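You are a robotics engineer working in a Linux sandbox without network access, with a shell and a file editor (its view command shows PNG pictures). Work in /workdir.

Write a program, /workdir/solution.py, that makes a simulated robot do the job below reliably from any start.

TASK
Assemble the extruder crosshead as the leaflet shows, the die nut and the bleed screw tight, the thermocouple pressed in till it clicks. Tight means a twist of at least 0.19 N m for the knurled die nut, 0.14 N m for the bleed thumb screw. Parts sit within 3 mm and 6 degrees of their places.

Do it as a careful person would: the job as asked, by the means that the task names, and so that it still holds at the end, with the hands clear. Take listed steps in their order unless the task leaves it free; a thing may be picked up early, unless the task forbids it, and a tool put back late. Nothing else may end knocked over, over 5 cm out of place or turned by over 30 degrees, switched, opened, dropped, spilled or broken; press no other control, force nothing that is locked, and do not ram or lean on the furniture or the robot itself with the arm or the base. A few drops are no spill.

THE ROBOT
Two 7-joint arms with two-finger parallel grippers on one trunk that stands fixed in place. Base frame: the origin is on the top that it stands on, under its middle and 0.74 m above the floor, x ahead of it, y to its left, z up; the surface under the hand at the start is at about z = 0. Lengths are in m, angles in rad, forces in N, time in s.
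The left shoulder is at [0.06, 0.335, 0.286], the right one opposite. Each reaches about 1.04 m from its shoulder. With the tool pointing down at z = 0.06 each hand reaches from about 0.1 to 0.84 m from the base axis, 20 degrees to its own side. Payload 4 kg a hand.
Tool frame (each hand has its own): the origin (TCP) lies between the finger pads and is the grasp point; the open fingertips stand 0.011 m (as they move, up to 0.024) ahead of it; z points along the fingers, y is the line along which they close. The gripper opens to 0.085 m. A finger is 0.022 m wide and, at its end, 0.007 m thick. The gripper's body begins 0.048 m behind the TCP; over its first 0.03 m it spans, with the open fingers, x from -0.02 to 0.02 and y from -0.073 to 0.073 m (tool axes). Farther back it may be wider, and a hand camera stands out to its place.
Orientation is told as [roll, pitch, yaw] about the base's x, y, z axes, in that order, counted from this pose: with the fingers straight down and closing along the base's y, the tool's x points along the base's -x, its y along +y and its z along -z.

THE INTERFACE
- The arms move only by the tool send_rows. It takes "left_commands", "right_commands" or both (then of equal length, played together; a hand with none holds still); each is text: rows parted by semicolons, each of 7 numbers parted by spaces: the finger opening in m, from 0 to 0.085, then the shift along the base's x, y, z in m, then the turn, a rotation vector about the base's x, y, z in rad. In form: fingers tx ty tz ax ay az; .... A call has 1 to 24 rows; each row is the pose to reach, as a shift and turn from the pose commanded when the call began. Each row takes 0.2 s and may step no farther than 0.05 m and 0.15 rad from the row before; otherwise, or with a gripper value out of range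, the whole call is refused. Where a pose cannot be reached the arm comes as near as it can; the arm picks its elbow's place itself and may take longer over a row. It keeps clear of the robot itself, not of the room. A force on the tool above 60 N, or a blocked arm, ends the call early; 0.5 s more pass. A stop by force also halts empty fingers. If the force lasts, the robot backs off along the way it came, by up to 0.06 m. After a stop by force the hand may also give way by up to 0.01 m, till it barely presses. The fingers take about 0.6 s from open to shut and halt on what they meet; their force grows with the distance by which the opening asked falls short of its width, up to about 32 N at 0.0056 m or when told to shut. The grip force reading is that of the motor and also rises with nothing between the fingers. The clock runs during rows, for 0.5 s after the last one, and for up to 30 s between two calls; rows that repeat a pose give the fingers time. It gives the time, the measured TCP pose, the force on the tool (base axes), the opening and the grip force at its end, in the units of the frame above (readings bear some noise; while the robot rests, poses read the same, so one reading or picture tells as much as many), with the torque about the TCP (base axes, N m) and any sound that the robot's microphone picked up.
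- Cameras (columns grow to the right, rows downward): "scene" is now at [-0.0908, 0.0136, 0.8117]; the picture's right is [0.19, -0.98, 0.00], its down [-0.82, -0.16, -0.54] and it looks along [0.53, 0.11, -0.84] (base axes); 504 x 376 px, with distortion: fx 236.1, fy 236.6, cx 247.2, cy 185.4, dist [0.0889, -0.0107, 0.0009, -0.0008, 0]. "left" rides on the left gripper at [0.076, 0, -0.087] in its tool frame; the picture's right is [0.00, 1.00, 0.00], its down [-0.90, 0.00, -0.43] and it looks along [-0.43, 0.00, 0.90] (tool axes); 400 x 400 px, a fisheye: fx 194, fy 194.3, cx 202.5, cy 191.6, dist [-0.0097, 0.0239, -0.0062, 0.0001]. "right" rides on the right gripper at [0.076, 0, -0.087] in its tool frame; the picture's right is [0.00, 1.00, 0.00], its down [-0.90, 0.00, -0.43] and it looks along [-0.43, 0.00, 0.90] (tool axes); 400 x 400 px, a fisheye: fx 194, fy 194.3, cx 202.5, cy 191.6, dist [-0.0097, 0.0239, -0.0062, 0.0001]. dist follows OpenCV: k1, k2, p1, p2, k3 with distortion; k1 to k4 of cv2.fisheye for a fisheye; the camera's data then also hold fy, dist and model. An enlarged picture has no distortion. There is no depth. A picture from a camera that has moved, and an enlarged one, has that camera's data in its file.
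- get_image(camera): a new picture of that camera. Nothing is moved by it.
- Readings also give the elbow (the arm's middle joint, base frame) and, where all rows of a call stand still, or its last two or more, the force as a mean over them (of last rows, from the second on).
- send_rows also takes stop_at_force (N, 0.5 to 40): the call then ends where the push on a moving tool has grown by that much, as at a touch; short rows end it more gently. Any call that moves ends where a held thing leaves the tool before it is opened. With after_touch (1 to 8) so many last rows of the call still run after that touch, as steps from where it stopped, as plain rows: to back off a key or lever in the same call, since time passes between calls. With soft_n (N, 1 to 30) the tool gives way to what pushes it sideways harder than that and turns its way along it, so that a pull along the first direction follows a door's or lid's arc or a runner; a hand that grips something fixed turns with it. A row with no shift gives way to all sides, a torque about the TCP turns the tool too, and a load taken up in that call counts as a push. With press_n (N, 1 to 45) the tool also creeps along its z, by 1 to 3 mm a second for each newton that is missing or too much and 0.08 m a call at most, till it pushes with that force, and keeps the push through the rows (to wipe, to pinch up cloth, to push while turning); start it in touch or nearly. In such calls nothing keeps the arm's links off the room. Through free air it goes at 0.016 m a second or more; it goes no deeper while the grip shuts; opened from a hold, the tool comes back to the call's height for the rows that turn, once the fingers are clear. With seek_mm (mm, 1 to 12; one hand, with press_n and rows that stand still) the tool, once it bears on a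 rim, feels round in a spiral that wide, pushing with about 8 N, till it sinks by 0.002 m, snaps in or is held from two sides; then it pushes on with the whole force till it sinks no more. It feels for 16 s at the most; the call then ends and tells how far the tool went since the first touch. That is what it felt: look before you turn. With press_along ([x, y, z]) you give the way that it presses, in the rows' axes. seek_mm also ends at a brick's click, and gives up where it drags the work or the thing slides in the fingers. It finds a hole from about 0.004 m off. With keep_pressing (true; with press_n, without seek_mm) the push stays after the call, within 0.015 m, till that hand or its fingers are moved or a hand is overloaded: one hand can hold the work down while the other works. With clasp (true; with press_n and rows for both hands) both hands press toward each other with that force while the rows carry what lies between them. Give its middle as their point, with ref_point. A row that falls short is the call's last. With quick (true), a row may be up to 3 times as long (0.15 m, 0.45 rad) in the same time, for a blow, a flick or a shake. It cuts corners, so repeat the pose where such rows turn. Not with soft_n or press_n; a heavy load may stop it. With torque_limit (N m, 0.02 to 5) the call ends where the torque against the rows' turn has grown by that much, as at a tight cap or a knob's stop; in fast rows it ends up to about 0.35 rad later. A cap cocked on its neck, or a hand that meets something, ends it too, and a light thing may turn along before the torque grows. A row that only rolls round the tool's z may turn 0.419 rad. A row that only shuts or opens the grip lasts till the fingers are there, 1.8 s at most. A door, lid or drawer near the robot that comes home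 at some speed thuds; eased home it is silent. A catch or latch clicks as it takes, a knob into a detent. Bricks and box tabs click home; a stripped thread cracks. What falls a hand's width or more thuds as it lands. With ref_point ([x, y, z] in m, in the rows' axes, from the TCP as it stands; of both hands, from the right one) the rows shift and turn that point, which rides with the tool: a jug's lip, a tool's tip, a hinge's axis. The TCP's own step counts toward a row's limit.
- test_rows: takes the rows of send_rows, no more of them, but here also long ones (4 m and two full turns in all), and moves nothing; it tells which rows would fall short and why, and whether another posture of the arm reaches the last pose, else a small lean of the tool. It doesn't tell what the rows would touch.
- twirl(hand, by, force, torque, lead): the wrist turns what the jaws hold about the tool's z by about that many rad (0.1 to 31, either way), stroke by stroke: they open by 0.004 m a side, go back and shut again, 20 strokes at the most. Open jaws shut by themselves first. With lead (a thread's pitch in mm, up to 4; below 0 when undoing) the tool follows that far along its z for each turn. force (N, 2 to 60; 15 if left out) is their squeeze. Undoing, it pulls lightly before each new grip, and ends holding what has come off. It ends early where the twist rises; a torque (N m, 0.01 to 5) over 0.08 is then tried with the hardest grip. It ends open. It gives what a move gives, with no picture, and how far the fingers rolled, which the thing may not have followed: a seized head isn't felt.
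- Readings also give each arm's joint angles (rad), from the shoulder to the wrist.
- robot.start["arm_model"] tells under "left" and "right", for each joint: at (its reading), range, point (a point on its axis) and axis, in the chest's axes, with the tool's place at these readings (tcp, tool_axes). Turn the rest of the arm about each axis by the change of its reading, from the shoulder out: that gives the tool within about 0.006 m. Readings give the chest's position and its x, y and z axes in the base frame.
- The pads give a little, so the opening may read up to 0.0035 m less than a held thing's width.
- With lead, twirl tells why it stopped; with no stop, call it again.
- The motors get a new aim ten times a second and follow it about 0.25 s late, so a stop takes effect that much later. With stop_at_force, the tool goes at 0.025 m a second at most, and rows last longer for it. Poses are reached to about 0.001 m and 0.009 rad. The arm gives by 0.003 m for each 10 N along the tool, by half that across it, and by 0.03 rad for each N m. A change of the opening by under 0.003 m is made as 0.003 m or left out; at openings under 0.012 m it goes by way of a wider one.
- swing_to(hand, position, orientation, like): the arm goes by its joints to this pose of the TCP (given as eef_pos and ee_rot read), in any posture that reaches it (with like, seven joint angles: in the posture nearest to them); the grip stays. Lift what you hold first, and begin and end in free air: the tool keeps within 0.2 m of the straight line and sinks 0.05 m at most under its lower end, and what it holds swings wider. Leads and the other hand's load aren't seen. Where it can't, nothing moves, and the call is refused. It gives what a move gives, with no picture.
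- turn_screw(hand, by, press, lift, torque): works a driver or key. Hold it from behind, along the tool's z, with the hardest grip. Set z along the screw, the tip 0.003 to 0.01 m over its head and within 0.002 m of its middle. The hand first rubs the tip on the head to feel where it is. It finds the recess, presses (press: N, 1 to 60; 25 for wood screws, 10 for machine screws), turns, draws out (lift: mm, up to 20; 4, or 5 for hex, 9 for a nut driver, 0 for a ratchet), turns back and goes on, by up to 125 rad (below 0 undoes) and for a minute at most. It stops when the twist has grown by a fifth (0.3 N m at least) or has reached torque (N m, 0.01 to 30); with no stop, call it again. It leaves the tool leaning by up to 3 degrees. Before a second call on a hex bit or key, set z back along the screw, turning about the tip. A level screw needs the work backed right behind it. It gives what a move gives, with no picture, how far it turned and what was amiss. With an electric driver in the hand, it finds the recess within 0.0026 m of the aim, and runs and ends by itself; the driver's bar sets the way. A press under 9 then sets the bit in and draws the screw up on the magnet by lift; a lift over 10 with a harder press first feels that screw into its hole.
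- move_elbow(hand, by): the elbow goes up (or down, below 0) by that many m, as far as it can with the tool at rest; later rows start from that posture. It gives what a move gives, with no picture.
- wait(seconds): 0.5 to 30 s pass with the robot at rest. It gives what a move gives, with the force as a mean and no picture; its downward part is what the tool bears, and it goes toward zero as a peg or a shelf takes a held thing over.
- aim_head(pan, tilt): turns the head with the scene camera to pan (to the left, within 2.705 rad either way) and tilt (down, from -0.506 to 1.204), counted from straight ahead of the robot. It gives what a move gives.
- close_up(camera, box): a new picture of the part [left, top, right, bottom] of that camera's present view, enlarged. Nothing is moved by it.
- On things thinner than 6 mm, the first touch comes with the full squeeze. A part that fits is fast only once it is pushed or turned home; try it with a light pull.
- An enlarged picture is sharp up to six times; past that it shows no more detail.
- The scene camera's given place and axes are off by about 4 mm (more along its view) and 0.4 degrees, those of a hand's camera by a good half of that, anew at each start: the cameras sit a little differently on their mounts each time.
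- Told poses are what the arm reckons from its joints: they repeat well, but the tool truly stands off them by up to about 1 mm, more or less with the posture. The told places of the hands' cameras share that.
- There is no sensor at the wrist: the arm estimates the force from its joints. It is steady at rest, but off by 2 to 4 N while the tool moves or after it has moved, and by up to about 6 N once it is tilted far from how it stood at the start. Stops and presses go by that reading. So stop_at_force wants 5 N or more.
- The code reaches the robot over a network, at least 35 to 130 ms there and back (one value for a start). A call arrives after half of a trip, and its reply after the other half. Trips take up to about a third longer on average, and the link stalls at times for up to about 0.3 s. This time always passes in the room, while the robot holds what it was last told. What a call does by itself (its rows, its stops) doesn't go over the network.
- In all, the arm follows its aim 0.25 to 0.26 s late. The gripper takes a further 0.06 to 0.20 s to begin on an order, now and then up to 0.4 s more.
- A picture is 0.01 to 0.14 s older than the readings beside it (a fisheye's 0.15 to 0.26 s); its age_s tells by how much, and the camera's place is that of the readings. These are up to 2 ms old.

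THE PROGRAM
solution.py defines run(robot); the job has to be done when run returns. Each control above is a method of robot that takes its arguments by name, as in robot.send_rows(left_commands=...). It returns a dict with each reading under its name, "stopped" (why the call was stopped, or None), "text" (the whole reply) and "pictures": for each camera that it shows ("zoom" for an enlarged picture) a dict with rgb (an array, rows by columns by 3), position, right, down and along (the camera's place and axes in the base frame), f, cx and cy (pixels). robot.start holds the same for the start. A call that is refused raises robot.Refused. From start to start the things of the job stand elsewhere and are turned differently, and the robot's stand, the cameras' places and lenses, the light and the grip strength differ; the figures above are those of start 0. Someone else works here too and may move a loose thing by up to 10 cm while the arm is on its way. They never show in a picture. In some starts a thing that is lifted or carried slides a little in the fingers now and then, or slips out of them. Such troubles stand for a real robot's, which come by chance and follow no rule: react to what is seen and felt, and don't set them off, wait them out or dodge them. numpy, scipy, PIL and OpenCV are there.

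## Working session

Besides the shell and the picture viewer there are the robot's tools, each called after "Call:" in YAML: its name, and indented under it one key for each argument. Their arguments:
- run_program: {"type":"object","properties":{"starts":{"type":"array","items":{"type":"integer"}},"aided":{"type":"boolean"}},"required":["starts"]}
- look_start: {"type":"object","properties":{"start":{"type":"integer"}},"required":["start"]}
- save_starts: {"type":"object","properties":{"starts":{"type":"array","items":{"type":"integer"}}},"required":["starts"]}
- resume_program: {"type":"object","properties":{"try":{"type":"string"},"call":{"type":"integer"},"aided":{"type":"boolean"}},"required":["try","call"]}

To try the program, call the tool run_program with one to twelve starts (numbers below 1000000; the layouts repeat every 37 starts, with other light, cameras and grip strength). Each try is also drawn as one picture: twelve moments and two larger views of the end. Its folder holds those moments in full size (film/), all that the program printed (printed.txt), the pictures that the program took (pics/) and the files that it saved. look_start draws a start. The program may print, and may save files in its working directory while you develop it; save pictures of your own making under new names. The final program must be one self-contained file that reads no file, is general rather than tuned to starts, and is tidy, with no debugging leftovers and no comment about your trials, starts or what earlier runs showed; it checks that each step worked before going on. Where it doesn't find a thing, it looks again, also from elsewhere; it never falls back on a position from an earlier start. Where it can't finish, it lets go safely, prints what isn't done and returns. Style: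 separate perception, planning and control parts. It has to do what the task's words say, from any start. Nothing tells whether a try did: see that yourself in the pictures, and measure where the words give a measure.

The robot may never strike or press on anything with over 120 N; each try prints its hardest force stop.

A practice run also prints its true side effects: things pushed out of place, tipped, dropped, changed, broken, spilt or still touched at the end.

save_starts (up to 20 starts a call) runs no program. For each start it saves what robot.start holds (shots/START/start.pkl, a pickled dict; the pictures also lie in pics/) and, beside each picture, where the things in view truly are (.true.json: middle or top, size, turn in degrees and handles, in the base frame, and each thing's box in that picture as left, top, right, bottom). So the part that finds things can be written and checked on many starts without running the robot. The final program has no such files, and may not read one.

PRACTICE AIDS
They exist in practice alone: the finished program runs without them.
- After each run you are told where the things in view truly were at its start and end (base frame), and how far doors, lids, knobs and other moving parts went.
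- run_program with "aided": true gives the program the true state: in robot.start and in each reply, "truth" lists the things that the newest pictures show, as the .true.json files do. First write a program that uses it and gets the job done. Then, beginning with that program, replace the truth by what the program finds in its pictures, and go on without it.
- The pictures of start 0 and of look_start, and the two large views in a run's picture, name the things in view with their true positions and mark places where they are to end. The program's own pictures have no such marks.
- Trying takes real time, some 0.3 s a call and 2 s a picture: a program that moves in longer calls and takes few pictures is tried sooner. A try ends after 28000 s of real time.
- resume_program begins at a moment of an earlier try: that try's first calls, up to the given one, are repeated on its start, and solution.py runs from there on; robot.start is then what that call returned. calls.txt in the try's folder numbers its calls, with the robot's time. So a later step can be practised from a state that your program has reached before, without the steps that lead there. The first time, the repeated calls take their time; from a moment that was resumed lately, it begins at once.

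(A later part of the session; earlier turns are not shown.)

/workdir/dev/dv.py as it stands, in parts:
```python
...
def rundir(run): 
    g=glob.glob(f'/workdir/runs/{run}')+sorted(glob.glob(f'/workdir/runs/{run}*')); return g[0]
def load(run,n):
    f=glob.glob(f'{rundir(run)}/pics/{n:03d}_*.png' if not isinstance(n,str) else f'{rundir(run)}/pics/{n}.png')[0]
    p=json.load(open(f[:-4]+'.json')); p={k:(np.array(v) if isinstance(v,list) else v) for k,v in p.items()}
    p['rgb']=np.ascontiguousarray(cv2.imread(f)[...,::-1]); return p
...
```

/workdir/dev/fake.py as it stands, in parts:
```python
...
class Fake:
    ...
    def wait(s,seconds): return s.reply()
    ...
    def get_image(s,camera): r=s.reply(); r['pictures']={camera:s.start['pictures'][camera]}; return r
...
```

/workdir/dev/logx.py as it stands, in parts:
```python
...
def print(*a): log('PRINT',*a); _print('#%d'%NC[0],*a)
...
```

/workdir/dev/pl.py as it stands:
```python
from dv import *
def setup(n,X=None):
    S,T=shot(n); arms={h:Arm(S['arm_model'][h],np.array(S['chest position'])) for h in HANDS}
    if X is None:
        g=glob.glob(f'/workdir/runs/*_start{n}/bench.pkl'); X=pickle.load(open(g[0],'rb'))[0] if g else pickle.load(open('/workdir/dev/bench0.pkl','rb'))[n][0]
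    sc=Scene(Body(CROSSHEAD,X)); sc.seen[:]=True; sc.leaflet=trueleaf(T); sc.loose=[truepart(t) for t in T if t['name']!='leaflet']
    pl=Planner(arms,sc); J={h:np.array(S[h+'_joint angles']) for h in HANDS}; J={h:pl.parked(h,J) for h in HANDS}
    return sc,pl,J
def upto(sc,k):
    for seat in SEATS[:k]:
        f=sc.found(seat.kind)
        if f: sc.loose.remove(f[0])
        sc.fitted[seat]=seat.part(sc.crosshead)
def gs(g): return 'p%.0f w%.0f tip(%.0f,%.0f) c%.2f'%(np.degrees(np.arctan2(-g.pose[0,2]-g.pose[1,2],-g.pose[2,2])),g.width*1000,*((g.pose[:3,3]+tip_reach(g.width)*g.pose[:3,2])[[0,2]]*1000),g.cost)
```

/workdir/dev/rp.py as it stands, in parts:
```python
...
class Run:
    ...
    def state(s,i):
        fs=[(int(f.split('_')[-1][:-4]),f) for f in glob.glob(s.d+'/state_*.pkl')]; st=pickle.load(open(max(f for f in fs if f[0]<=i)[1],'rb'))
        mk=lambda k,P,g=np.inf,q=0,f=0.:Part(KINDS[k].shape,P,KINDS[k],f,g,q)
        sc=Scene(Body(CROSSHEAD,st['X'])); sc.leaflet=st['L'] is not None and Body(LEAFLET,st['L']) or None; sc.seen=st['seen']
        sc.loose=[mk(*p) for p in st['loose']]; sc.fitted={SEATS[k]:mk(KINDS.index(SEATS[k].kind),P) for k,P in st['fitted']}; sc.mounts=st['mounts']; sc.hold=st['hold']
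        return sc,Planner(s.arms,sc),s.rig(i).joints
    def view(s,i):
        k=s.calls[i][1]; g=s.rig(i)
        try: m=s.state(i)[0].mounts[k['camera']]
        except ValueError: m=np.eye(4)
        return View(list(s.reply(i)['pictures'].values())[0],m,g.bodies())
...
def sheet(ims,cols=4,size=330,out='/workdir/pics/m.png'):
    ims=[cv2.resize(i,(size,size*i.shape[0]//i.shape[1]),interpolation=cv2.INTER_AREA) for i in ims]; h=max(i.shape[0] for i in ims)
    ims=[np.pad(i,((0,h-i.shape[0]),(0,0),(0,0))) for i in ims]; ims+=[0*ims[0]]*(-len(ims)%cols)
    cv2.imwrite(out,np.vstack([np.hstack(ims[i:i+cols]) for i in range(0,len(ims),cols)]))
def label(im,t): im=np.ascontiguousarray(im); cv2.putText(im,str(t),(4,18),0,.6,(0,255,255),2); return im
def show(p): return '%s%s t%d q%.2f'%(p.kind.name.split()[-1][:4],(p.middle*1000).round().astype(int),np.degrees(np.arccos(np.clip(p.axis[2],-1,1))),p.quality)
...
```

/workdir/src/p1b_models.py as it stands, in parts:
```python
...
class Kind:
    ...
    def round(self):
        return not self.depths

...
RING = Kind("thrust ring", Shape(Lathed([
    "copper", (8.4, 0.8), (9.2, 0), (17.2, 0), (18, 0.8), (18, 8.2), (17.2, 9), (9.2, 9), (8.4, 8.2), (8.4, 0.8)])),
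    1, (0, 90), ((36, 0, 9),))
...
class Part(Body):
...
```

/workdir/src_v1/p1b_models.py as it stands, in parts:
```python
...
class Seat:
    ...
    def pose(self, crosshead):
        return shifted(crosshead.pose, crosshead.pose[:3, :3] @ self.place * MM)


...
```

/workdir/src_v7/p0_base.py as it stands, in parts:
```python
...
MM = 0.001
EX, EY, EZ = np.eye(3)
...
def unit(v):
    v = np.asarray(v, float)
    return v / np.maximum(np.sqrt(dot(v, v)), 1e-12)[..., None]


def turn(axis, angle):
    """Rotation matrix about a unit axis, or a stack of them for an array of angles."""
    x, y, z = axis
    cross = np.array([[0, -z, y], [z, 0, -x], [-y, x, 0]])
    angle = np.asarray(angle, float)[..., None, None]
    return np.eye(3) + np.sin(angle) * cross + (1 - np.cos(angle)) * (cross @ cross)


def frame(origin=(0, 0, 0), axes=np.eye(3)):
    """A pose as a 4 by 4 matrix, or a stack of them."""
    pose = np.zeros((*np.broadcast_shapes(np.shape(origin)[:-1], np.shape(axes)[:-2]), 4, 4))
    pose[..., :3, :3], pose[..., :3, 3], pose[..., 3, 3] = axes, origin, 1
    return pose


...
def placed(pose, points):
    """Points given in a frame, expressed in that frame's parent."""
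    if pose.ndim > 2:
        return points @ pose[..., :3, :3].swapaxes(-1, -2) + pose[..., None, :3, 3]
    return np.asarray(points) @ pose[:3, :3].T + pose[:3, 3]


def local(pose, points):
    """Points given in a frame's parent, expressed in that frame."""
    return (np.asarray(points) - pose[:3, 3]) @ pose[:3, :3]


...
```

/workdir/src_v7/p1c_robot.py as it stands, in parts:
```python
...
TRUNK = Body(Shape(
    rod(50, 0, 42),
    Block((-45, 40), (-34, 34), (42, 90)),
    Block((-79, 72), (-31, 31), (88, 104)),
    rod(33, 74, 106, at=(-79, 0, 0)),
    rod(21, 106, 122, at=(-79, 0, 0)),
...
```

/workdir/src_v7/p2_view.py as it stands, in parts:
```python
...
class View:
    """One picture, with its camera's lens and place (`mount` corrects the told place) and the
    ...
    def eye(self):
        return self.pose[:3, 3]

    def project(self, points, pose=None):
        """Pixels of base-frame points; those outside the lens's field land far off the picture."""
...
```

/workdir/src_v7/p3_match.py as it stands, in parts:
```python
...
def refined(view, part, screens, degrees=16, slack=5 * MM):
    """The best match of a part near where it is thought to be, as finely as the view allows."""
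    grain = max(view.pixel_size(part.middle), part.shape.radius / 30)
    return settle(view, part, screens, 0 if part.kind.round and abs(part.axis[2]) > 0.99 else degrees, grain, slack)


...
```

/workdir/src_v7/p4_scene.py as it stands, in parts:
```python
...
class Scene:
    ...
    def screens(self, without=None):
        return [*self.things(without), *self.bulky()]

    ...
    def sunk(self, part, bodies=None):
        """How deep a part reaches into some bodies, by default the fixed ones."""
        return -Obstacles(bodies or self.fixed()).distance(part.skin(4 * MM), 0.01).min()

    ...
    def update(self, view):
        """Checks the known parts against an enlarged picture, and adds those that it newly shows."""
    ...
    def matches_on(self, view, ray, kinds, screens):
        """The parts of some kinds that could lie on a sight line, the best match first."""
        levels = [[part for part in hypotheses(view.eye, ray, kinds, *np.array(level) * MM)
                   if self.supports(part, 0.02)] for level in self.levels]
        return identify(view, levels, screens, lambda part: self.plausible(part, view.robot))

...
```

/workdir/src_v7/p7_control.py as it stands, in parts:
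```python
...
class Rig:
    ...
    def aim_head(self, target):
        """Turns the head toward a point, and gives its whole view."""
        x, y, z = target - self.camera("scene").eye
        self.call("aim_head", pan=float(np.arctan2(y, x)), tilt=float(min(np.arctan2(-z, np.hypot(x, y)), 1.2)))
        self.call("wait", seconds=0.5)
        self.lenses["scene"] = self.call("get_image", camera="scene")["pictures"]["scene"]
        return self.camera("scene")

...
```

```bash
cd /workdir; cat src/p3_match.py; cd dev; export OMP_NUM_THREADS=1 OPENBLAS_NUM_THREADS=1; cat > t96.py <<'E'
from rp import *
r=Run('016_start27'); T=np.array([.050,-.039,.005])
for i in (495,508,526,536,545,569,601,612,624,634):
    sc,pl,J=r.state(i); v=r.view(i); sc.loose=[p for p in sc.loose if p.kind is not RING]
    ray=unit(T+(0.012*unit(T*(1,1,0)))-v.eye)
    ms=sc.matches_on(v,ray,[RING],sc.screens())
    print(i,'dip %.0f'%np.degrees(np.arcsin(-ray[2])),[(show(m.body)[:-6],round(m.score),round(m.quality,2),round(m.in_sight,2),'sunk %.1f'%(1000*sc.sunk(m.body,[TRUNK]))) for m in ms])
    flat=Part(RING.shape,frame(T*(1,1,0)),RING); m=refined(v,flat,sc.screens(),0,4*MM); print('      true',show(m.body),round(m.score),round(m.quality,2),round(m.in_sight,2),'sunk %.1f'%(1000*sc.sunk(m.body,[TRUNK])),'%.1f'%(1000*sc.sunk(m.body,v.robot)))
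    sc.update(v); print('      upd',[show(p) for p in sc.loose if p.kind is RING])
E
python3 t96.py
```

```text
# ======================================================================================
# Perception: finding shapes by their colours
# ======================================================================================

# Each material's tint against the mat's, as means and then spreads: first where the surface
# mirrors the bench, then where it mirrors the room above.
TINTS = {
    "steel": ((-0.33, 0.02, 0.02, 0.18, 0.06, 0.05), (0.58, 0.17, 0.15, 0.2, 0.03, 0.03)),
    "gunmetal": ((-0.57, 0.03, 0.05, 0.17, 0.04, 0.04), (0.48, 0.17, 0.16, 0.18, 0.03, 0.03)),
    "black": ((-1.29, -0.01, 0.05, 0.35, 0.06, 0.07), (-0.44, 0.11, 0.18, 0.24, 0.03, 0.05)),
    "hole": ((-1.21, 0.13, 0.11, 0.59, 0.06, 0.06), (-0.35, 0.18, 0.17, 0.69, 0.06, 0.1)),
    "ceramic": ((0.33, 0.17, 0.07, 0.2, 0.03, 0.03), (0.64, 0.19, 0.09, 0.15, 0.03, 0.03)),
    "brass": ((-0.58, 0.2, -0.34, 0.25, 0.08, 0.19), (0.29, 0.33, -0.41, 0.26, 0.07, 0.13)),
    "red": ((-0.41, 1.1, 0.02, 0.2, 0.25, 0.04), (0.04, 0.9, 0.08, 0.15, 0.23, 0.04)),
    "yellow": ((0.13, 0.34, -0.3, 0.15, 0.03, 0.07), (0.3, 0.33, -0.58, 0.15, 0.05, 0.19)),
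    "copper": ((0.3, 0.46, -0.17, 0.35, 0.17, 0.11), (0.3, 0.46, -0.17, 0.35, 0.17, 0.11)),
    "blue": ((-0.8, -0.23, 0.35, 0.15, 0.09, 0.08), (-0.0, -0.21, 0.43, 0.33, 0.06, 0.03)),
    "cream": ((-0.02, 0.18, 0.03, 0.43, 0.04, 0.03), (0.72, 0.2, 0.07, 0.15, 0.03, 0.03)),
    "paper": ((0.47, 0.2, 0.1, 0.3, 0.03, 0.03), (0.46, 0.2, 0.1, 0.24, 0.03, 0.03)),
    "wall": ((0.12, 0.12, 0.15, 0.25, 0.03, 0.03), (0.12, 0.12, 0.15, 0.25, 0.03, 0.03))}
MAT_SPREADS = ((0.13, 0.022, 0.022), (0.3, 0.035, 0.035))


def likelihood(tints, mean, spread):
    return (1 + (((tints - mean) / spread) ** 2).sum(-1) / 6) ** -4.5 / (14 * np.prod(spread))


def widened(mask, cells=1):
    return cv2.dilate(np.uint8(mask), np.ones((2 * cells + 1, 2 * cells + 1))) > 0


class Patch:
    """A grid of sight lines toward points, with the odds that each shows a material and not what is
    known to be there: the mat or one of the screens."""

    def __init__(self, view, points, screens):
        pixels, ranges = view.project(points), np.linalg.norm(points - view.eye, axis=2)
        self.view, self.rays, self.known = view, unit(points - view.eye), {}
        self.tints = tint(sample(view.smooth, pixels)) - view.mat
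        self.plain = (0.8 * likelihood(self.tints, 0, MAT_SPREADS[0])
                      + 0.2 * likelihood(self.tints, (-0.25, 0, 0), MAT_SPREADS[1]) + 0.1)
        self.open, self.backed, self.depths = view.shows(pixels), np.zeros(ranges.shape, bool), ranges + np.inf
        for body in (*view.robot, *screens):
            depths, looks = looks_of(body, view.eye, self.rays)
            if body.shape.printed or body in view.robot:
                self.open &= ~widened(looks >= 0, 5 if body.shape.printed else 2)
                continue
            self.open &= depths > ranges - 15 * MM
            self.depths = np.minimum(self.depths, depths)
            for material in np.unique(looks[looks >= 0] // 2):
                near = widened(looks // 2 == material)
                self.plain[near] += self.likelihood(2 * material, near) + self.likelihood(2 * material + 1, near)
                self.backed |= near

    def likelihood(self, look, where=Ellipsis):
        numbers = TINTS[MATERIALS[look // 2]][look % 2]
        return likelihood(self.tints[where], numbers[:3], numbers[3:])

    def odds(self, look):
        """Log odds for one look; a screen may hide what is sought, so it speaks less against it."""
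        if look not in self.known:
            ratio = np.clip(self.likelihood(look) / self.plain, np.where(self.backed, 0.3, 0.08), 12)
            self.known[look] = np.float32(np.log(ratio) * self.open)
        return self.known[look]


def looks_of(body, eye, rays):
    """The range at which each of a grid of sight lines meets the body, and what it shows there: twice
    the material's number, plus one where the surface mirrors what is above; below zero for a miss."""
    flat, toward = rays.reshape(-1, 3), body.middle - eye
    ranges, looks = np.full(len(flat), np.inf), np.full(len(flat), -1)
    near = np.flatnonzero(toward @ toward - (flat @ toward) ** 2 < body.shape.radius ** 2)
    if len(near):
        ranges[near], normals, materials = body.hit(eye, flat[near])
        looks[near] = 2 * materials + (flat[near, 2] > 2 * dot(flat[near], normals) * normals[:, 2])
    return ranges.reshape(rays.shape[:2]), looks.reshape(rays.shape[:2])


def square(view, centre, grain, half):
    """A square grid of points round a centre, facing the view's eye."""
    axes, steps = axes_along(centre - view.eye), np.arange(-half, half + 1) * grain
    return centre + steps[None, :, None] * axes[:, 0] + steps[:, None, None] * axes[:, 1]


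@dataclass
class Match:
    body: Body
    score: float        # the odds summed over its silhouette, in mm²
    quality: float      # their mean over the part of the silhouette that is in sight
    in_sight: float     # that part's share


def slide_to_fit(view, guesses, screens, grain, slack):
    """Slides each of several bodies, all near one sight line, level to where its colours fit best.
    Returns the matches, the best first."""
    centre, play = np.mean([body.middle for body in guesses], axis=0), int(slack / grain)
    distance, sight = np.linalg.norm(centre - view.eye), unit(centre - view.eye)
    towards = [body.middle - view.eye for body in guesses]
    halves = [int((1.05 * body.shape.radius + np.linalg.norm(np.cross(toward, sight))) * distance / (toward @ sight)
                  / grain) + 1 for body, toward in zip(guesses, towards)]
    mid = max(halves) + play
    points = square(view, centre, grain, mid)
    patch, matches = Patch(view, points, screens), []
    for body, toward, half in zip(guesses, towards, halves):
        window, wide = slice(mid - half, mid + half + 1), slice(mid - half - play, mid + half + play + 1)
        ranges, looks = looks_of(body, view.eye, patch.rays[window, window])
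        if body.floor:
            looks[view.eye[2] + ranges * patch.rays[window, window, 2] < body.floor] = -1
        scores = sum(cv2.matchTemplate(patch.odds(look)[wide, wide], np.float32(looks == look), cv2.TM_CCORR)
                     for look in np.unique(looks[looks >= 0]))
        row, column = np.unravel_index(scores.argmax(), scores.shape)
        ray = toward + (points[mid - play + row, mid - play + column] - centre) * (toward @ sight) / distance
        seen = patch.open[wide, wide][row:row + len(looks), column:column + len(looks)][looks >= 0]
        matches.append(Match(body.moved(shifted(body.pose, ray * toward[2] / ray[2] - toward)),
                             scores.max() * (grain / MM) ** 2, scores.max() / max(seen.sum(), 1), seen.mean()))
    return sorted(matches, key=lambda match: -match.score)


def spun(body, angles):
    """Copies of a body turned about the upright through its middle."""
    return [body.moved(turned(body.pose, turn(EZ, angle), body.middle)) for angle in angles]


def ground(xs, ys, z):
    """A level grid of points."""
    return np.stack([*np.meshgrid(xs, ys), np.full((len(ys), len(xs)), z)], -1)


def settle(view, body, screens, degrees, grain, slack):
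    """The best match of a body that is turned by up to so many degrees from where it is thought to be."""
    angles = np.radians(np.linspace(-degrees, degrees, 9 if degrees else 1))
    return slide_to_fit(view, spun(body, angles), screens, grain, slack)[0]


def find_crosshead(view):
    """The crosshead, roughly, from a wide view: steel on a blue plate with the rack beside it."""
    points = ground(np.arange(0, 0.9, 0.005), np.arange(-0.6, 0.6, 0.005), 0.02)
    patch = Patch(view, points, [])
    blue, steel = (cv2.blur(np.maximum(patch.odds(2 * MATERIALS.index(name) + 1), 0), (31, 31))
                   for name in ("blue", "steel"))
    promise, best = np.minimum(blue, steel), (0, None)
    for _ in range(3):
        seed = points[np.unravel_index(promise.argmax(), promise.shape)] * (1, 1, 0)
        promise[np.linalg.norm(points - seed, axis=2) < 0.18] = 0
        guesses = spun(Body(CROSSHEAD, frame(seed)), np.radians(range(0, 360, 12)))
        for match in slide_to_fit(view, guesses, [], 6 * MM, 0.1)[:4]:
            rack = settle(view, Body(RACK, match.body.pose @ RACK_PLACE), [], 0, 6 * MM, 0.04)
            if match.quality > 0.4 and match.score + max(rack.score, 0) > best[0]:
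                best = match.score + max(rack.score, 0), match.body
    return best[1] and settle(view, best[1], [], 10, 3 * MM, 0.03).body


def find_leaflet(view, near, screens):
    """The match of the leaflet, which stands within a hand's breadth or two of a given pose."""
    rough = settle(view, Body(LEAFLET, near), screens, 28, 10 * MM, 0.2).body
    return settle(view, settle(view, rough, screens, 7, 6 * MM, 0.03).body, screens, 2, 4 * MM, 0.012)


def hypotheses(eye, ray, kinds, underside, floor):
    """Some kinds of part in every rest at one level, with their middles on a sight line."""
    for kind in kinds:
        for rest in kind.rests():
            part = Part(kind.shape, shifted(rest, underside * EZ), kind, floor)
            if underside == floor or (part.axis[2] > 0.99 and kind.foot < 6.5 * MM):
                part = part.moved(shifted(part.pose, eye + ray * (part.middle[2] - eye[2]) / ray[2] - part.middle))
                sweep = 360 if abs(part.axis[2]) < 0.99 else 1 if kind.round else 180
                yield from spun(part, np.radians(range(0, sweep, 30)))


def refined(view, part, screens, degrees=16, slack=5 * MM):
    """The best match of a part near where it is thought to be, as finely as the view allows."""
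    grain = max(view.pixel_size(part.middle), part.shape.radius / 30)
    return settle(view, part, screens, 0 if part.kind.round and abs(part.axis[2]) > 0.99 else degrees, grain, slack)


def identify(view, levels, screens, plausible):
    """The matches that best explain one place in a view, out of lists of guesses by level; the best first."""
    best = {}
    for guesses in filter(None, levels):
        for match in slide_to_fit(view, guesses, screens, 2 * MM, 0.03):
            key = match.body.kind, round(match.body.axis[2], 2), round(match.body.pose[2, 3], 3)
            if key not in best and match.score > 30 and plausible(match.body):
                best[key] = match
    rough = sorted(best.values(), key=lambda match: -match.score)
    fine = [refined(view, match.body, screens) for match in rough[:6] if match.score > rough[0].score / 2]
    return sorted((match for match in fine if plausible(match.body)), key=lambda match: -match.score)
495 dip 51 [('ring[ 59 -37  18] t90', 1028, np.float64(1.85), np.float64(0.68), 'sunk -5.8')]
      true ring[ 46 -41   5] t0 q0.00 1116 1.92 0.67 sunk 6.4 6.4
      upd ['ring[ 48 -41   5] t0 q1.98']
508 dip 62 [('ring[ 56 -46  18] t90', 698, np.float64(1.13), np.float64(0.83), 'sunk -10.0')]
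      true ring[ 49 -36   5] t0 q0.00 805 1.46 0.62 sunk 7.5 7.5
      upd ['ring[ 56 -45  18] t90 q1.13']
526 dip 85 [('ring[ 51 -40   5] t0', 1486, np.float64(2.36), np.float64(0.74), 'sunk 3.1'), ('ring[ 57 -47  18] t90', 771, np.float64(1.84), np.float64(1.0), 'sunk -10.0')]
      true ring[ 51 -40   5] t0 q0.00 1482 2.35 0.74 sunk 2.8 2.8
      upd ['ring[ 51 -41   5] t0 q2.34']
536 dip 86 [('ring[ 50 -42   5] t0', 1241, np.float64(2.32), np.float64(0.65), 'sunk 2.7'), ('ring[ 54 -48  18] t90', 671, np.float64(1.99), np.float64(1.0), 'sunk -10.0')]
      true ring[ 50 -41   5] t0 q0.00 1242 2.39 0.63 sunk 3.0 3.0
      upd ['ring[ 51 -41   5] t0 q2.39']
545 dip 78 [('ring[ 51 -41   4] t0', 868, np.float64(1.89), np.float64(0.54), 'sunk 2.1'), ('ring[ 51 -49  18] t90', 512, np.float64(1.2), np.float64(1.0), 'sunk -9.7')]
      true ring[ 51 -41   4] t0 q0.00 863 1.97 0.51 sunk 2.7 2.7
      upd ['ring[ 51 -49  18] t90 q1.20']
569 dip 61 [('ring[ 56 -47  18] t90', 656, np.float64(1.04), np.float64(0.85), 'sunk -10.0')]
      true ring[ 50 -36   5] t0 q0.00 803 1.38 0.66 sunk 6.3 6.3
      upd ['ring[ 50 -36   5] t0 q1.38']
601 dip 81 [('ring[ 51 -42   5] t0', 1303, np.float64(2.18), np.float64(0.69), 'sunk 1.8'), ('ring[ 58 -45  18] t90', 788, np.float64(1.99), np.float64(0.97), 'sunk -10.0')]
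      true ring[ 51 -42   5] t0 q0.00 1323 2.22 0.69 sunk 2.0 2.0
      upd ['ring[ 50 -42   5] t0 q2.21']
612 dip 88 [('ring[ 51 -42   5] t0', 1522, np.float64(2.31), np.float64(0.8), 'sunk 1.7'), ('ring[ 51 -47  18] t90', 741, np.float64(2.15), np.float64(1.0), 'sunk -4.2')]
      true ring[ 51 -43   5] t0 q0.00 1496 2.24 0.81 sunk 1.3 1.3
      upd ['ring[ 51 -42   5] t0 q2.37']
624 dip 56 [('ring[ 54 -45  18] t90', 591, np.float64(1.2), np.float64(0.63), 'sunk -10.0')]
      true ring[ 47 -35   5] t0 q0.00 604 1.23 0.56 sunk 8.5 8.5
      upd ['ring[ 55 -45  18] t90 q1.17']
634 dip 55 [('ring[ 56 -46  18] t90', 604, np.float64(1.17), np.float64(0.66), 'sunk -10.0')]
      true ring[ 48 -35   5] t0 q0.00 613 1.18 0.59 sunk 7.9 7.9
      upd ['ring[ 55 -45  18] t90 q1.23']
```

```bash
cd /workdir; for d in runs/016_*; do echo "$(basename $d): $(grep PRINT $d/log.txt | sed 's/PRINT Fitting the //; s/; the commanded.*//; s/the \(left\|right\) arm was stopped on its way: stopped (.* hand): //' | cut -c1-95 | tr '\n' '|')"; done | grep -v start27 | grep -v start19; echo; grep -h "lower " runs/016_*/log.txt | grep -v "aside 0.0,0.0\|aside -0.0,-0.0\|aside -0.0,0.0\|aside 0.0,-0.0" | cut -c1-100; grep -h "lower " runs/016_*/log.txt | wc -l;  grep "lower .*None" runs/016_*/log.txt
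```

```text
016_start123: screen slide: the part has slipped out of the fingers.|thermocouple: the right arm has no clear way.|
016_start17: thermocouple: the thermocouple cannot be put down as it sits in the fingers.|thermocouple: the thermocouple cannot be put down as it sits in the fingers.|thermocouple: the thermocouple cannot be put down as it sits in the fingers.|
016_start20: thermocouple: the part has slipped out of the fingers.|die cup: the die cup is not where it was thought to be.|
016_start22: bleed screw: the bleed screw is not where it was thought to be.|bleed screw: the bleed screw lies otherwise than it seemed from afar.|
016_start23: screen slide: the part has slipped out of the fingers.|extrusion die: the part has slipped out of the fingers.|
016_start24: thrust ring: the thrust ring is not where it was thought to be.|thrust ring: the thrust ring is not where it was thought to be.|thrust ring: the thrust ring lies otherwise than it seemed from afar.|thrust ring: the thrust ring lies otherwise than it seemed from afar.|die nut: the die nut lies otherwise than it seemed from afar.|
016_start25: screen slide: the part has slipped out of the fingers.|
016_start26: die nut: the die nut lies otherwise than it seemed.|
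016_start30: thermocouple: the thermocouple is not where it was thought to be.|flow cartridge: the flow cartridge lies otherwise than it seemed from afar.|die cup: the held thing left the tool|extrusion die: the part has slipped out of the fingers.|extrusion die: the part has slipped out of the fingers.|
016_start32: cartridge heater: the held thing left the tool|guide tip: the part has slipped out of the fingers.|

    lower 0.8s bleed screw aside -1.0,-1.0 [-0.5 -0.   8.6]
    lower 0.6s thermocouple aside 0.5,-0.5 [ 1.2 -1.  -0.3]
148
runs/016_start17/log.txt:    lower 0.9s thermocouple aside 0.0,0.0 None
runs/016_start17/log.txt:    lower 1.0s thermocouple aside 0.0,0.0 None
runs/016_start17/log.txt:    lower 1.0s thermocouple aside 0.0,0.0 None
runs/016_start20/log.txt:    lower 1.2s cartridge heater aside 0.0,0.0 None
```

```bash
cd /workdir; awk '/===== thermocouple/,/  #262 /' runs/016_start17/log.txt | grep -v "so far\|close_up" | cut -c1-170 | head -110
```

```text
===== thermocouple #160 cpu 68s mem 202MB
    leg 0.4s ther[454 301   8] t92 q2.10 left pitch 60 w14 lvl 37 lean 33 cost 5.7 to seat
  #161 308.8 swing_to r  [ 487.4 -243.2  398.5] w48.1 F [2.5 0.  0.2] q [ 0.05 -0.    0.05  0.   -0.01  0.    0.  ]
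  #162 311.7 swing_to r  [ 309.2 -538.7  609.7] w48.1 F [0.5 2.2 0.1] q [ 0.03  0.    0.02 -0.    0.01  0.   -0.01]
  #163 315.4 swing_to l  [477.9 300.6 129.2] w25.2 F [-1.2 -2.   0.9] q [ 0.  0. -0. -0.  0.  0. -0.]
  #164 316.8 send_rows l  [477.8 300.6 130.9] w25.2 F [-1.1 -1.8  0.7] q [ 0.04  0.87 -0.    1.26 -0.03  1.59 -0.04]
    update 0.9s - [] + []
    measure 0.2s ther[456 301   8] t93 q2.10 [-0.2  0.8  2.2]/[0.5 0.2 0. ] sup 0.80
  #166 319.4 send_rows l  [481.  301.6 129.1] w25.2 F [-2.2 -1.6  1.9] q [ 0.05  0.88 -0.    1.25 -0.02  1.59 -0.04]
  #167 321.0 send_rows l  [479.8 300.6  74.9] w25.2 F [-0.2 -1.1  0.7] q [ 0.05  0.95 -0.    1.29 -0.02  1.48 -0.04]
    measure 0.3s ther[456 301   8] t92 q2.10 [ 0.4  0.5 -0.5]/[ 1.3 -0.6  0.1] sup 0.73
  #169 323.8 send_rows l {'stop_at_force': 10} [479.6 300.9  29.3] w25.2 F [-2.2 -1.3  0.4] q [ 0.05  1.03 -0.    1.3  -0.01  1.4  -0.02]
  #170 325.0 send_rows l  [479.5 301.   29.4] w14.0 F [-1.9 -1.3  0.3] q [ 0.05  1.02 -0.    1.31 -0.01  1.38 -0.02]
  #171 327.2 send_rows l  [479.7 301.1 130. ] w14.0 F [-0.7 -1.2 -1.2] q [ 0.05  0.87 -0.01  1.26 -0.01  1.59 -0.02]
    measure_held 0.2s [-0.7 -0.2 -0.8]/[-0.4 -0.  -0.2] sup 0.68
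  #173 330.4 swing_to l  [550.8 327.6 625.9] w14.0 F [ 1.  -3.7 -0.9] q [ 0.03  0.    0.04 -0.01 -0.01  0.01  0.  ]
  #173 swing_to left REFUSED swing_to was refused: it found no way there; nothing moved [-0.18  0.1  -0.37  0.94  0.27  1.47  0.15] [-0.08  0.2  -0.28  1.16  1.04  0.1  -
  #174 333.2 swing_to l  [691.8 363.3 732.9] w14.0 F [ 0.4 -5.9 -2.2] q [ 0.01 -0.    0.02  0.01 -0.01 -0.01  0.01]
  #175 336.0 swing_to l  [739.3 256.5 820.9] w13.5 F [-9.4 -2.2 -1. ] q [ 0.06 -0.02  0.07  0.01 -0.03  0.    0.01]
  #175 swing_to left REFUSED swing_to was refused: it found no way there; nothing moved [-0.03  0.18 -0.21  1.17  1.01  0.1  -0.13] [ 0.04  0.3  -0.14  1.38  1.81 -1.26 -
  #175 swing_to left REFUSED swing_to was refused: it found no way there; nothing moved [-0.03  0.18 -0.21  1.17  1.01  0.1  -0.13] [ 0.01  0.24 -0.18  1.27  1.41 -0.58 -
  #176 337.9 swing_to l  [729.3 161.4 813.4] w13.5 F [ 1.8 -3.4  0.4] q [-0.02  0.   -0.02  0.   -0.01  0.    0.02]
  #177 339.6 swing_to l  [688.8  65.4 764.3] w13.5 F [ 0.8 -1.5  0.7] q [-0.01 -0.   -0.02  0.    0.01  0.01 -0.  ]
  #178 342.4 swing_to l  [520.  -34.9 590.4] w13.5 F [ 1.6 -0.3 -0.3] q [-0.03 -0.   -0.04  0.    0.01  0.01 -0.  ]
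  #179 345.3 swing_to l  [260.8  26.9 148.9] w13.5 F [0.1 0.6 0.7] q [-0.02  0.   -0.03  0.    0.01  0.02 -0.  ]
  #180 346.6 send_rows l  [261.   26.9 149.4] w13.5 F [-0.1  0.6  0.7] q [ 0.19  0.69 -0.02  2.22  2.   -1.12 -0.24]
    measure_held 0.8s [4.5 0.1 1. ]/[  0.4 -14.4   0.3] sup 0.83
    measure_crosshead 0.1s [ 0.  -0.2  0.4]/[-0.  -0.  -0.1]
    lower 0.9s thermocouple aside 0.0,0.0 None
  #182 349.1 send_rows l  [261.   26.9 149.3] w13.5 F [-0.1  0.6  0.6] q [ 0.19  0.69 -0.02  2.22  2.   -1.12 -0.24]
PRINT Fitting the thermocouple: the thermocouple cannot be put down as it sits in the fingers.
  #183 351.7 swing_to l  [522.5 -29.  418.8] w13.5 F [ 1.   0.3 -0.3] q [-0.    0.   -0.01 -0.    0.    0.   -0.01]
  #184 354.1 swing_to l  [447.1 -18.3 849.1] w13.5 F [ 1.2 -0.4  0.5] q [ 0.02 -0.    0.02  0.   -0.    0.   -0.  ]
  #184 swing_to left REFUSED swing_to was refused: it found no way there; nothing moved [ 0.11  0.1  -0.06  0.92  1.87 -1.24 -0.3 ] [-0.02  0.04 -0.05  1.1   0.98  0.09 -
  #185 357.0 swing_to l  [567.6 116.1 996. ] w13.5 F [ 0.2 -4.8 -0.7] q [ 0.02 -0.    0.03  0.01 -0.01 -0.01  0.  ]
  #185 swing_to left REFUSED swing_to was refused: it found no way there; nothing moved [ 0.07  0.07 -0.02  1.02  1.41 -0.58 -0.18] [-0.02  0.04 -0.05  1.1   0.98  0.09 -
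  #186 358.8 swing_to l  [619.3 229.6 999.7] w13.5 F [ 0.8 -5.7 -0.4] q [ 0.03 -0.    0.04  0.01 -0.03 -0.    0.03]
  #187 360.5 swing_to l  [652.5 341.3 948. ] w13.5 F [-1.  -7.  -0.1] q [ 0.02 -0.    0.02  0.    0.01 -0.01 -0.01]
  #188 365.7 swing_to l  [479.4 412.  521.9] w13.5 F [ 0.4 -1.6  0.5] q [-0.02  0.   -0.02  0.    0.   -0.    0.  ]
  #189 368.2 swing_to l  [471.4 289.3 130.9] w13.5 F [-0.3 -1.3 -0.3] q [-0.   -0.   -0.01  0.01  0.01 -0.01 -0.01]
  #190 369.6 send_rows l  [471.8 289.7 131.3] w13.5 F [-0.1 -1.6 -0.5] q [ 0.07  0.68 -0.01  1.54 -0.03  1.25 -0.06]
    measure_held 0.2s [ 0.6 -1.   0.4]/[-2.4 -0.   0.5] sup 0.79
  #192 371.1 send_rows l  [471.7 289.5  71.9] w13.5 F [-0.5 -0.8  0.1] q [ 0.08  0.77 -0.    1.6  -0.02  1.1  -0.07]
  #193 373.7 send_rows l {'stop_at_force': 6} [470.7 289.   31.2] w13.5 F [-1.3 -0.6  0.1] q [ 0.08  0.83 -0.01  1.63 -0.02  1.   -0.06]
      | stopped in row 3 (left hand): the force on the tool changed by as much as was asked; the commanded pose now lies on the row's line, as far along as the tool got
  #194 374.9 send_rows l  [470.7 289.   31.2] w22.4 F [-1.2 -0.5 -0.5] q [ 0.08  0.83 -0.01  1.63 -0.02  1.   -0.06]
  #195 377.2 send_rows l  [470.6 289.  130.9] w22.4 F [-0.7 -0.6 -0.3] q [ 0.08  0.67 -0.01  1.56 -0.02  1.23 -0.07]
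    leg 0.2s ther[451 289   8] t92 q1.00 left pitch 60 w14 lvl 37 lean 33 cost 5.3 to seat
  #196 379.2 swing_to l  [475.2 289.2 129.8] w22.4 F [ 0.3 -0.7 -0.2] q [-0.    0.   -0.01 -0.    0.    0.   -0.  ]
  #197 380.6 send_rows l  [475.1 289.2 129.8] w26.5 F [ 0.5 -0.9 -0.1] q [ 0.06  0.87 -0.01  1.27 -0.04  1.58 -0.06]
    update 1.5s - ['ther[451 289   8] t92 q1.00'] + ['ther[449 290   8] t92 q1.24']
    measure 0.2s ther[451 289   8] t93 q1.24 [-0.2 -0.3  2.7]/[0.3 0.2 0. ] sup 0.69
  #199 383.7 send_rows l  [475.2 289.1 129.8] w26.5 F [ 0.4 -0.2 -0.1] q [ 0.07  0.87 -0.    1.27 -0.03  1.58 -0.06]
  #200 385.3 send_rows l  [476.  289.4  73.8] w26.5 F [-0.6 -1.7  0.9] q [ 0.06  0.95 -0.01  1.3  -0.03  1.47 -0.05]
    measure 0.3s ther[451 289   8] t92 q1.24 [ 0.6 -0.1  0. ]/[ 0.3 -0.7  0. ] sup 0.83
  #202 388.0 send_rows l {'stop_at_force': 10} [475.2 288.6  29.9] w26.5 F [-0.4  0.1  1.5] q [ 0.07  1.01 -0.    1.32 -0.03  1.37 -0.05]
  #203 389.4 send_rows l  [475.3 288.6  30. ] w13.5 F [-0.4  0.   2. ] q [ 0.07  1.01 -0.    1.32 -0.03  1.37 -0.05]
  #204 391.6 send_rows l  [475.5 288.7 129.8] w13.5 F [-0.9 -1.1 -0.8] q [ 0.07  0.86 -0.    1.28 -0.03  1.57 -0.06]
    measure_held 0.2s [ 0.4 -0.1  0.2]/[0. 0. 0.] sup 0.75
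  #206 394.8 swing_to l  [552.5 313.1 626.2] w13.5 F [ 0.9 -2.8 -0.5] q [ 0.03  0.    0.03 -0.   -0.01  0.01  0.  ]
  #206 swing_to left REFUSED swing_to was refused: it found no way there; nothing moved [-0.16  0.09 -0.38  0.95  0.25  1.46  0.11] [-0.07  0.19 -0.28  1.16  1.04  0.09 -
  #207 397.6 swing_to l  [693.  352.  733.6] w13.5 F [-0.5 -5.2 -1.1] q [ 0.02  0.    0.02 -0.    0.    0.   -0.  ]
  #208 400.4 swing_to l  [737.7 247.8 821.7] w13.5 F [-7.9 -2.1 -1.7] q [ 0.05 -0.01  0.06  0.01 -0.03  0.    0.01]
  #208 swing_to left REFUSED swing_to was refused: it found no way there; nothing moved [-0.03  0.18 -0.22  1.17  1.01  0.09 -0.16] [ 0.04  0.3  -0.14  1.38  1.82 -1.27 -
  #208 swing_to left REFUSED swing_to was refused: it found no way there; nothing moved [-0.03  0.18 -0.22  1.17  1.01  0.09 -0.16] [ 0.01  0.24 -0.18  1.27  1.41 -0.59 -
  #209 402.3 swing_to l  [727.1 154.2 814.1] w13.5 F [ 0.5 -5.   0.3] q [-0.01 -0.   -0.02  0.   -0.04  0.01  0.04]
  #210 404.0 swing_to l  [687.1  60.9 763.6] w13.5 F [-0.3 -3.   0.6] q [-0.01  0.   -0.02  0.   -0.    0.01  0.  ]
  #211 406.8 swing_to l  [520.2 -33.2 588.4] w13.5 F [1.9 1.2 0. ] q [-0.03  0.   -0.04 -0.    0.01  0.01 -0.  ]
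  #212 409.6 swing_to l  [261.6  28.  148.5] w13.5 F [1.7 1.1 0.8] q [-0.02  0.   -0.03 -0.    0.01  0.01 -0.01]
  #213 411.0 send_rows l  [261.7  28.2 149.7] w13.5 F [1.6 1.2 0.8] q [ 0.19  0.69 -0.01  2.21  2.01 -1.13 -0.25]
    measure_held 0.9s [4.3 0.1 0.4]/[  0.1 -13.7   0.1] sup 0.88
    measure_crosshead 0.1s [-0.  -0.2  0.7]/[-0. -0. -0.]
    lower 1.0s thermocouple aside 0.0,0.0 None
  #215 413.7 send_rows l  [262.8  28.1 148.7] w13.5 F [1.7 1.5 1.7] q [ 0.19  0.7  -0.01  2.21  2.01 -1.13 -0.25]
PRINT Fitting the thermocouple: the thermocouple cannot be put down as it sits in the fingers.
  #216 416.2 swing_to l  [523.  -26.5 417. ] w13.5 F [ 1.6  0.8 -1.1] q [-0.01 -0.   -0.01  0.   -0.    0.    0.  ]
  #217 418.6 swing_to l  [449.5 -16.6 845.8] w13.5 F [0.6 0.1 0.2] q [ 0.02 -0.    0.02  0.01 -0.01  0.    0.01]
  #217 swing_to left REFUSED swing_to was refused: it found no way there; nothing moved [ 0.11  0.1  -0.05  0.93  1.87 -1.24 -0.3 ] [-0.03  0.05 -0.05  1.1   0.99  0.1  -
  #218 421.6 swing_to l  [571.  117.6 993.5] w13.5 F [ 2.7 -4.2 -0.6] q [ 0.03 -0.    0.03  0.01 -0.02  0.01  0.02]
  #218 swing_to left REFUSED swing_to was refused: it found no way there; nothing moved [ 0.07  0.07 -0.02  1.02  1.41 -0.56 -0.17] [-0.03  0.05 -0.05  1.1   0.99  0.1  -
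  #219 423.4 swing_to l  [621.7 232.4 998.2] w13.5 F [-0.6 -6.5 -2.1] q [ 0.03 -0.    0.04  0.   -0.02 -0.01  0.01]
  #220 425.1 swing_to l  [653.1 343.9 947.5] w13.5 F [ 0.1 -7.4 -0.1] q [ 0.04 -0.    0.04  0.    0.01 -0.   -0.01]
  #221 430.4 swing_to l  [475.8 411.4 520.9] w13.5 F [ 0.5 -1.7  0.7] q [-0.  0. -0. -0.  0.  0. -0.]
  #222 432.9 swing_to l  [471.8 289.4 132.1] w13.5 F [-0.6 -1.3  0.1] q [-0. -0. -0.  0.  0. -0.  0.]
  #223 434.3 send_rows l  [470.7 289.3 131.7] w13.5 F [ 0.2 -1.2 -0.3] q [ 0.07  0.68 -0.    1.53 -0.03  1.27 -0.07]
    measure_held 0.2s [ 0.3 -0.2  0.3]/[ 0.3 -0.   0.2] sup 0.70
  #225 435.7 send_rows l  [471.5 289.3  72.5] w13.5 F [-1.2  0.1  0. ] q [ 0.07  0.77 -0.    1.59 -0.03  1.12 -0.06]
  #226 438.4 send_rows l {'stop_at_force': 6} [470.3 289.4  31.1] w13.5 F [-0.9 -0.9  0.6] q [ 0.07  0.84 -0.    1.61 -0.03  1.02 -0.06]
      | stopped in row 3 (left hand): the force on the tool changed by as much as was asked; the commanded pose now lies on the row's line, as far along as the tool got
  #227 439.5 send_rows l  [470.3 289.4  31.1] w22.4 F [-0.4 -1.   0. ] q [ 0.07  0.84 -0.    1.61 -0.03  1.02 -0.06]
  #228 441.7 send_rows l  [470.9 289.3 132.5] w22.4 F [-1.6 -0.9  0.2] q [ 0.07  0.68 -0.    1.54 -0.03  1.26 -0.07]
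    leg 0.2s ther[450 290   8] t92 q1.00 left pitch 60 w14 lvl 37 lean 33 cost 5.2 to seat
  #229 443.7 swing_to l  [474.4 289.3 130.4] w22.4 F [-1.8 -0.7 -0.4] q [-0. -0. -0.  0.  0. -0.  0.]
  #230 445.0 send_rows l  [474.5 289.8 129.2] w26.5 F [-1.7 -1.2 -0.2] q [ 0.07  0.86 -0.    1.28 -0.04  1.57 -0.06]
    update 1.4s - ['ther[450 290   8] t92 q1.00'] + ['ther[452 291   8] t92 q1.30']
    measure 0.2s ther[453 291   8] t93 q1.30 [-0.1 -0.4  1. ]/[0.2 0.2 0. ] sup 0.78
  #232 448.1 send_rows l  [477.8 291.1 130. ] w26.5 F [-2.4 -1.6  0.4] q [ 0.06  0.88  0.    1.25 -0.03  1.59 -0.05]
  #233 449.6 send_rows l  [477.3 290.   74. ] w26.5 F [-1.6 -1.8  0.9] q [ 0.07  0.95  0.    1.3  -0.04  1.47 -0.05]
    measure 0.3s ther[453 289   8] t92 q1.30 [ 0.6 -1.5 -0.6]/[-0.3 -0.7 -0. ] sup 0.82
  #235 452.4 send_rows l {'stop_at_force': 10} [476.3 289.3  30.1] w26.5 F [-0.1 -1.8  0.5] q [ 0.07  1.01  0.    1.32 -0.04  1.37 -0.05]
  #236 453.8 send_rows l  [476.3 289.3  30. ] w13.5 F [ 0.  -1.8  0.7] q [ 0.07  1.01  0.    1.32 -0.04  1.37 -0.05]
  #237 455.9 send_rows l  [475.9 289.2 130.2] w13.5 F [-0.8 -0.5 -1.2] q [ 0.07  0.86 -0.    1.28 -0.04  1.57 -0.06]
    measure_held 0.3s [-0.  -0.2  0. ]/[-0.3  0.  -0.1] sup 0.71
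  #239 459.2 swing_to l  [552.1 314.4 626.7] w13.5 F [ 0.1 -2.7 -1.8] q [ 0.05 -0.    0.06 -0.   -0.01  0.    0.01]
  #239 swing_to left REFUSED swing_to was refused: it found no way there; nothing moved [-0.15  0.09 -0.35  0.95  0.24  1.45  0.12] [-0.08  0.19 -0.28  1.17  1.03  0.09 -
  #240 462.0 swing_to l  [691.7 353.5 734. ] w13.5 F [ 0.5 -5.9 -0.8] q [ 0.02 -0.    0.03  0.    0.   -0.   -0.  ]
  #241 464.7 swing_to l  [737.7 249.3 821. ] w13.5 F [-8.9 -2.3 -0.5] q [ 0.02 -0.01  0.03  0.01 -0.03  0.    0.03]
  #241 swing_to left REFUSED swing_to was refused: it found no way there; nothing moved [-0.06  0.18 -0.25  1.17  1.    0.09 -0.14] [ 0.04  0.3  -0.14  1.38  1.81 -1.26 -
  #241 swing_to left REFUSED swing_to was refused: it found no way there; nothing moved [-0.06  0.18 -0.25  1.17  1.    0.09 -0.14] [-0.01  0.24 -0.2   1.28  1.4  -0.58 -
  #242 466.6 swing_to l  [727.  156.4 814.1] w13.5 F [ 0.9 -2.  -0.7] q [-0.01  0.   -0.01  0.   -0.01  0.    0.02]
```

```bash
cd /workdir; cat > solution.py <<'E'
def run(robot):
    for tilt in (0.35, -0.3):
        for pan in (-2.4, -1.2, 0.0, 1.2, 2.4):
            robot.aim_head(pan=pan, tilt=tilt)
            robot.wait(seconds=0.5)
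            robot.get_image(camera="scene")
E
```

```text
(no output)
```

Call:
run_program:
  starts: [19,17]
  aided: true

```text
start 19: the program ran to its end; ended at 35 s after 30 calls; force stops 0; side effects: none; picture: runs/017_start19/film.png
truly, at the start (base frame, m): cartridge heater middle [0.664, 0.425, 0.033], turned 152.0 degrees; cartridge heater middle [0.19, 0.428, 0.033], turned -83.0 degrees; cartridge heater middle [0.529, 0.315, 0.033], turned 75.0 degrees; cartridge heater middle [0.315, 0.066, 0.033], turned 65.0 degrees; screen slide middle [0.451, 0.488, 0.032], turned -76.0 degrees; flow cartridge middle [0.257, 0.056, 0.034], turned 57.0 degrees; guide tip middle [0.289, 0.094, 0.02], turned -128.0 degrees; die cup middle [0.118, -0.169, 0.017], turned 16.0 degrees; extrusion die middle [0.207, 0.281, 0.009], turned 13.0 degrees; thrust ring middle [0.031, 0.124, 0.005], turned -91.0 degrees; knurled die nut middle [0.129, -0.015, 0.032], turned 51.0 degrees; yellow thermocouple middle [0.426, 0.546, 0.008], turned -162.0 degrees; bleed thumb screw middle [0.132, 0.203, 0.016], turned 160.0 degrees; leaflet middle [0.51, 0.065, 0.133], turned -134.0 degrees
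truly, at the end (base frame, m): cartridge heater middle [0.664, 0.425, 0.033], turned 152.0 degrees; cartridge heater middle [0.19, 0.428, 0.033], turned -83.0 degrees; cartridge heater middle [0.529, 0.315, 0.033], turned 75.0 degrees; cartridge heater middle [0.315, 0.066, 0.033], turned 65.0 degrees; screen slide middle [0.451, 0.488, 0.032], turned -76.0 degrees; flow cartridge middle [0.257, 0.056, 0.034], turned 57.0 degrees; guide tip middle [0.289, 0.094, 0.02], turned -128.0 degrees; die cup middle [0.118, -0.169, 0.017], turned 16.0 degrees; extrusion die middle [0.207, 0.281, 0.009], turned 13.0 degrees; thrust ring middle [0.031, 0.124, 0.005], turned -91.0 degrees; knurled die nut middle [0.129, -0.015, 0.032], turned 51.0 degrees; yellow thermocouple middle [0.426, 0.546, 0.008], turned -162.0 degrees; bleed thumb screw middle [0.132, 0.203, 0.016], turned 160.0 degrees; leaflet middle [0.51, 0.065, 0.133], turned -134.0 degrees

start 17: the program ran to its end; ended at 34 s after 30 calls; force stops 0; side effects: none; picture: runs/017_start17/film.png
truly, at the start (base frame, m): cartridge heater middle [0.33, 0.164, 0.033], turned 86.0 degrees; cartridge heater middle [0.141, 0.094, 0.033], turned 160.0 degrees; cartridge heater middle [0.075, 0.245, 0.033], turned 38.0 degrees; cartridge heater middle [0.469, 0.238, 0.033], turned 31.0 degrees; screen slide middle [0.319, 0.224, 0.032], turned 62.0 degrees; flow cartridge middle [0.254, -0.28, 0.034], turned 119.0 degrees; guide tip middle [0.176, 0.212, 0.02], turned 48.0 degrees; die cup middle [0.082, -0.184, 0.017], turned -16.0 degrees; extrusion die middle [0.191, -0.361, 0.009], turned -48.0 degrees; thrust ring middle [0.21, -0.455, 0.005], turned 52.0 degrees; knurled die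 nut middle [0.095, -0.105, 0.032], turned 83.0 degrees; yellow thermocouple middle [0.456, 0.301, 0.008], turned -2.0 degrees; bleed thumb screw middle [0.147, -0.033, 0.016], turned 10.0 degrees; leaflet middle [0.478, -0.031, 0.133], turned -83.0 degrees
truly, at the end (base frame, m): cartridge heater middle [0.33, 0.164, 0.033], turned 86.0 degrees; cartridge heater middle [0.141, 0.094, 0.033], turned 160.0 degrees; cartridge heater middle [0.075, 0.245, 0.033], turned 38.0 degrees; cartridge heater middle [0.469, 0.238, 0.033], turned 31.0 degrees; screen slide middle [0.319, 0.224, 0.032], turned 62.0 degrees; flow cartridge middle [0.254, -0.28, 0.034], turned 119.0 degrees; guide tip middle [0.176, 0.212, 0.02], turned 48.0 degrees; die cup middle [0.082, -0.184, 0.017], turned -16.0 degrees; extrusion die middle [0.191, -0.361, 0.009], turned -48.0 degrees; thrust ring middle [0.21, -0.455, 0.005], turned 52.0 degrees; knurled die nut middle [0.095, -0.105, 0.032], turned 83.0 degrees; yellow thermocouple middle [0.456, 0.301, 0.008], turned -2.0 degrees; bleed thumb screw middle [0.147, -0.033, 0.016], turned 10.0 degrees; leaflet middle [0.478, -0.031, 0.133], turned -83.0 degrees
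```

```bash
cd /workdir/dev; export OMP_NUM_THREADS=1 OPENBLAS_NUM_THREADS=1; cat > t97.py <<'E'
from rp import *
ims=[]
for run,X in (('017_start19',frame((0.2747,0.2051,0),turn(EZ,np.radians(-134.79)))),('017_start17',Run('016_start17').state(100)[0].crosshead.pose)):
    fs=sorted(glob.glob(rundir(run)+'/pics/*_scene.png'))[1:]
    for f in fs:
        v=View(load(run,int(os.path.basename(f)[:3])),np.eye(4),[])
        d=(X[:3,1]@v.pose[:3,2])
        if d<0.05: continue
        im=np.ascontiguousarray(v.rgb[...,::-1]).copy()
        for y,col in ((.525,(0,0,255)),):
            for z in (0,.54,1.0,1.5):
                P=placed(X,np.c_[np.linspace(-1.5,1.5,151),np.full(151,y),np.full(151,z)]); ok=local(v.pose,P)[:,2]>0.5*np.linalg.norm(P-v.eye,axis=1)
                for p in v.project(P[ok]): cv2.circle(im,(int(p[0]),int(p[1])),1,col,-1)
        for x in (-.64,.64):
            P=placed(X,np.c_[np.full(76,x),np.full(76,.37),np.linspace(0,1.5,76)]); ok=local(v.pose,P)[:,2]>0.5*np.linalg.norm(P-v.eye,axis=1)
            for p in v.project(P[ok]): cv2.circle(im,(int(p[0]),int(p[1])),1,(0,255,255),-1)
        ims.append(label(im,run[-2:]+' '+os.path.basename(f)[:3]))
sheet(ims,3,470); print(len(ims))
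E
python3 t97.py
```

```text
10
```

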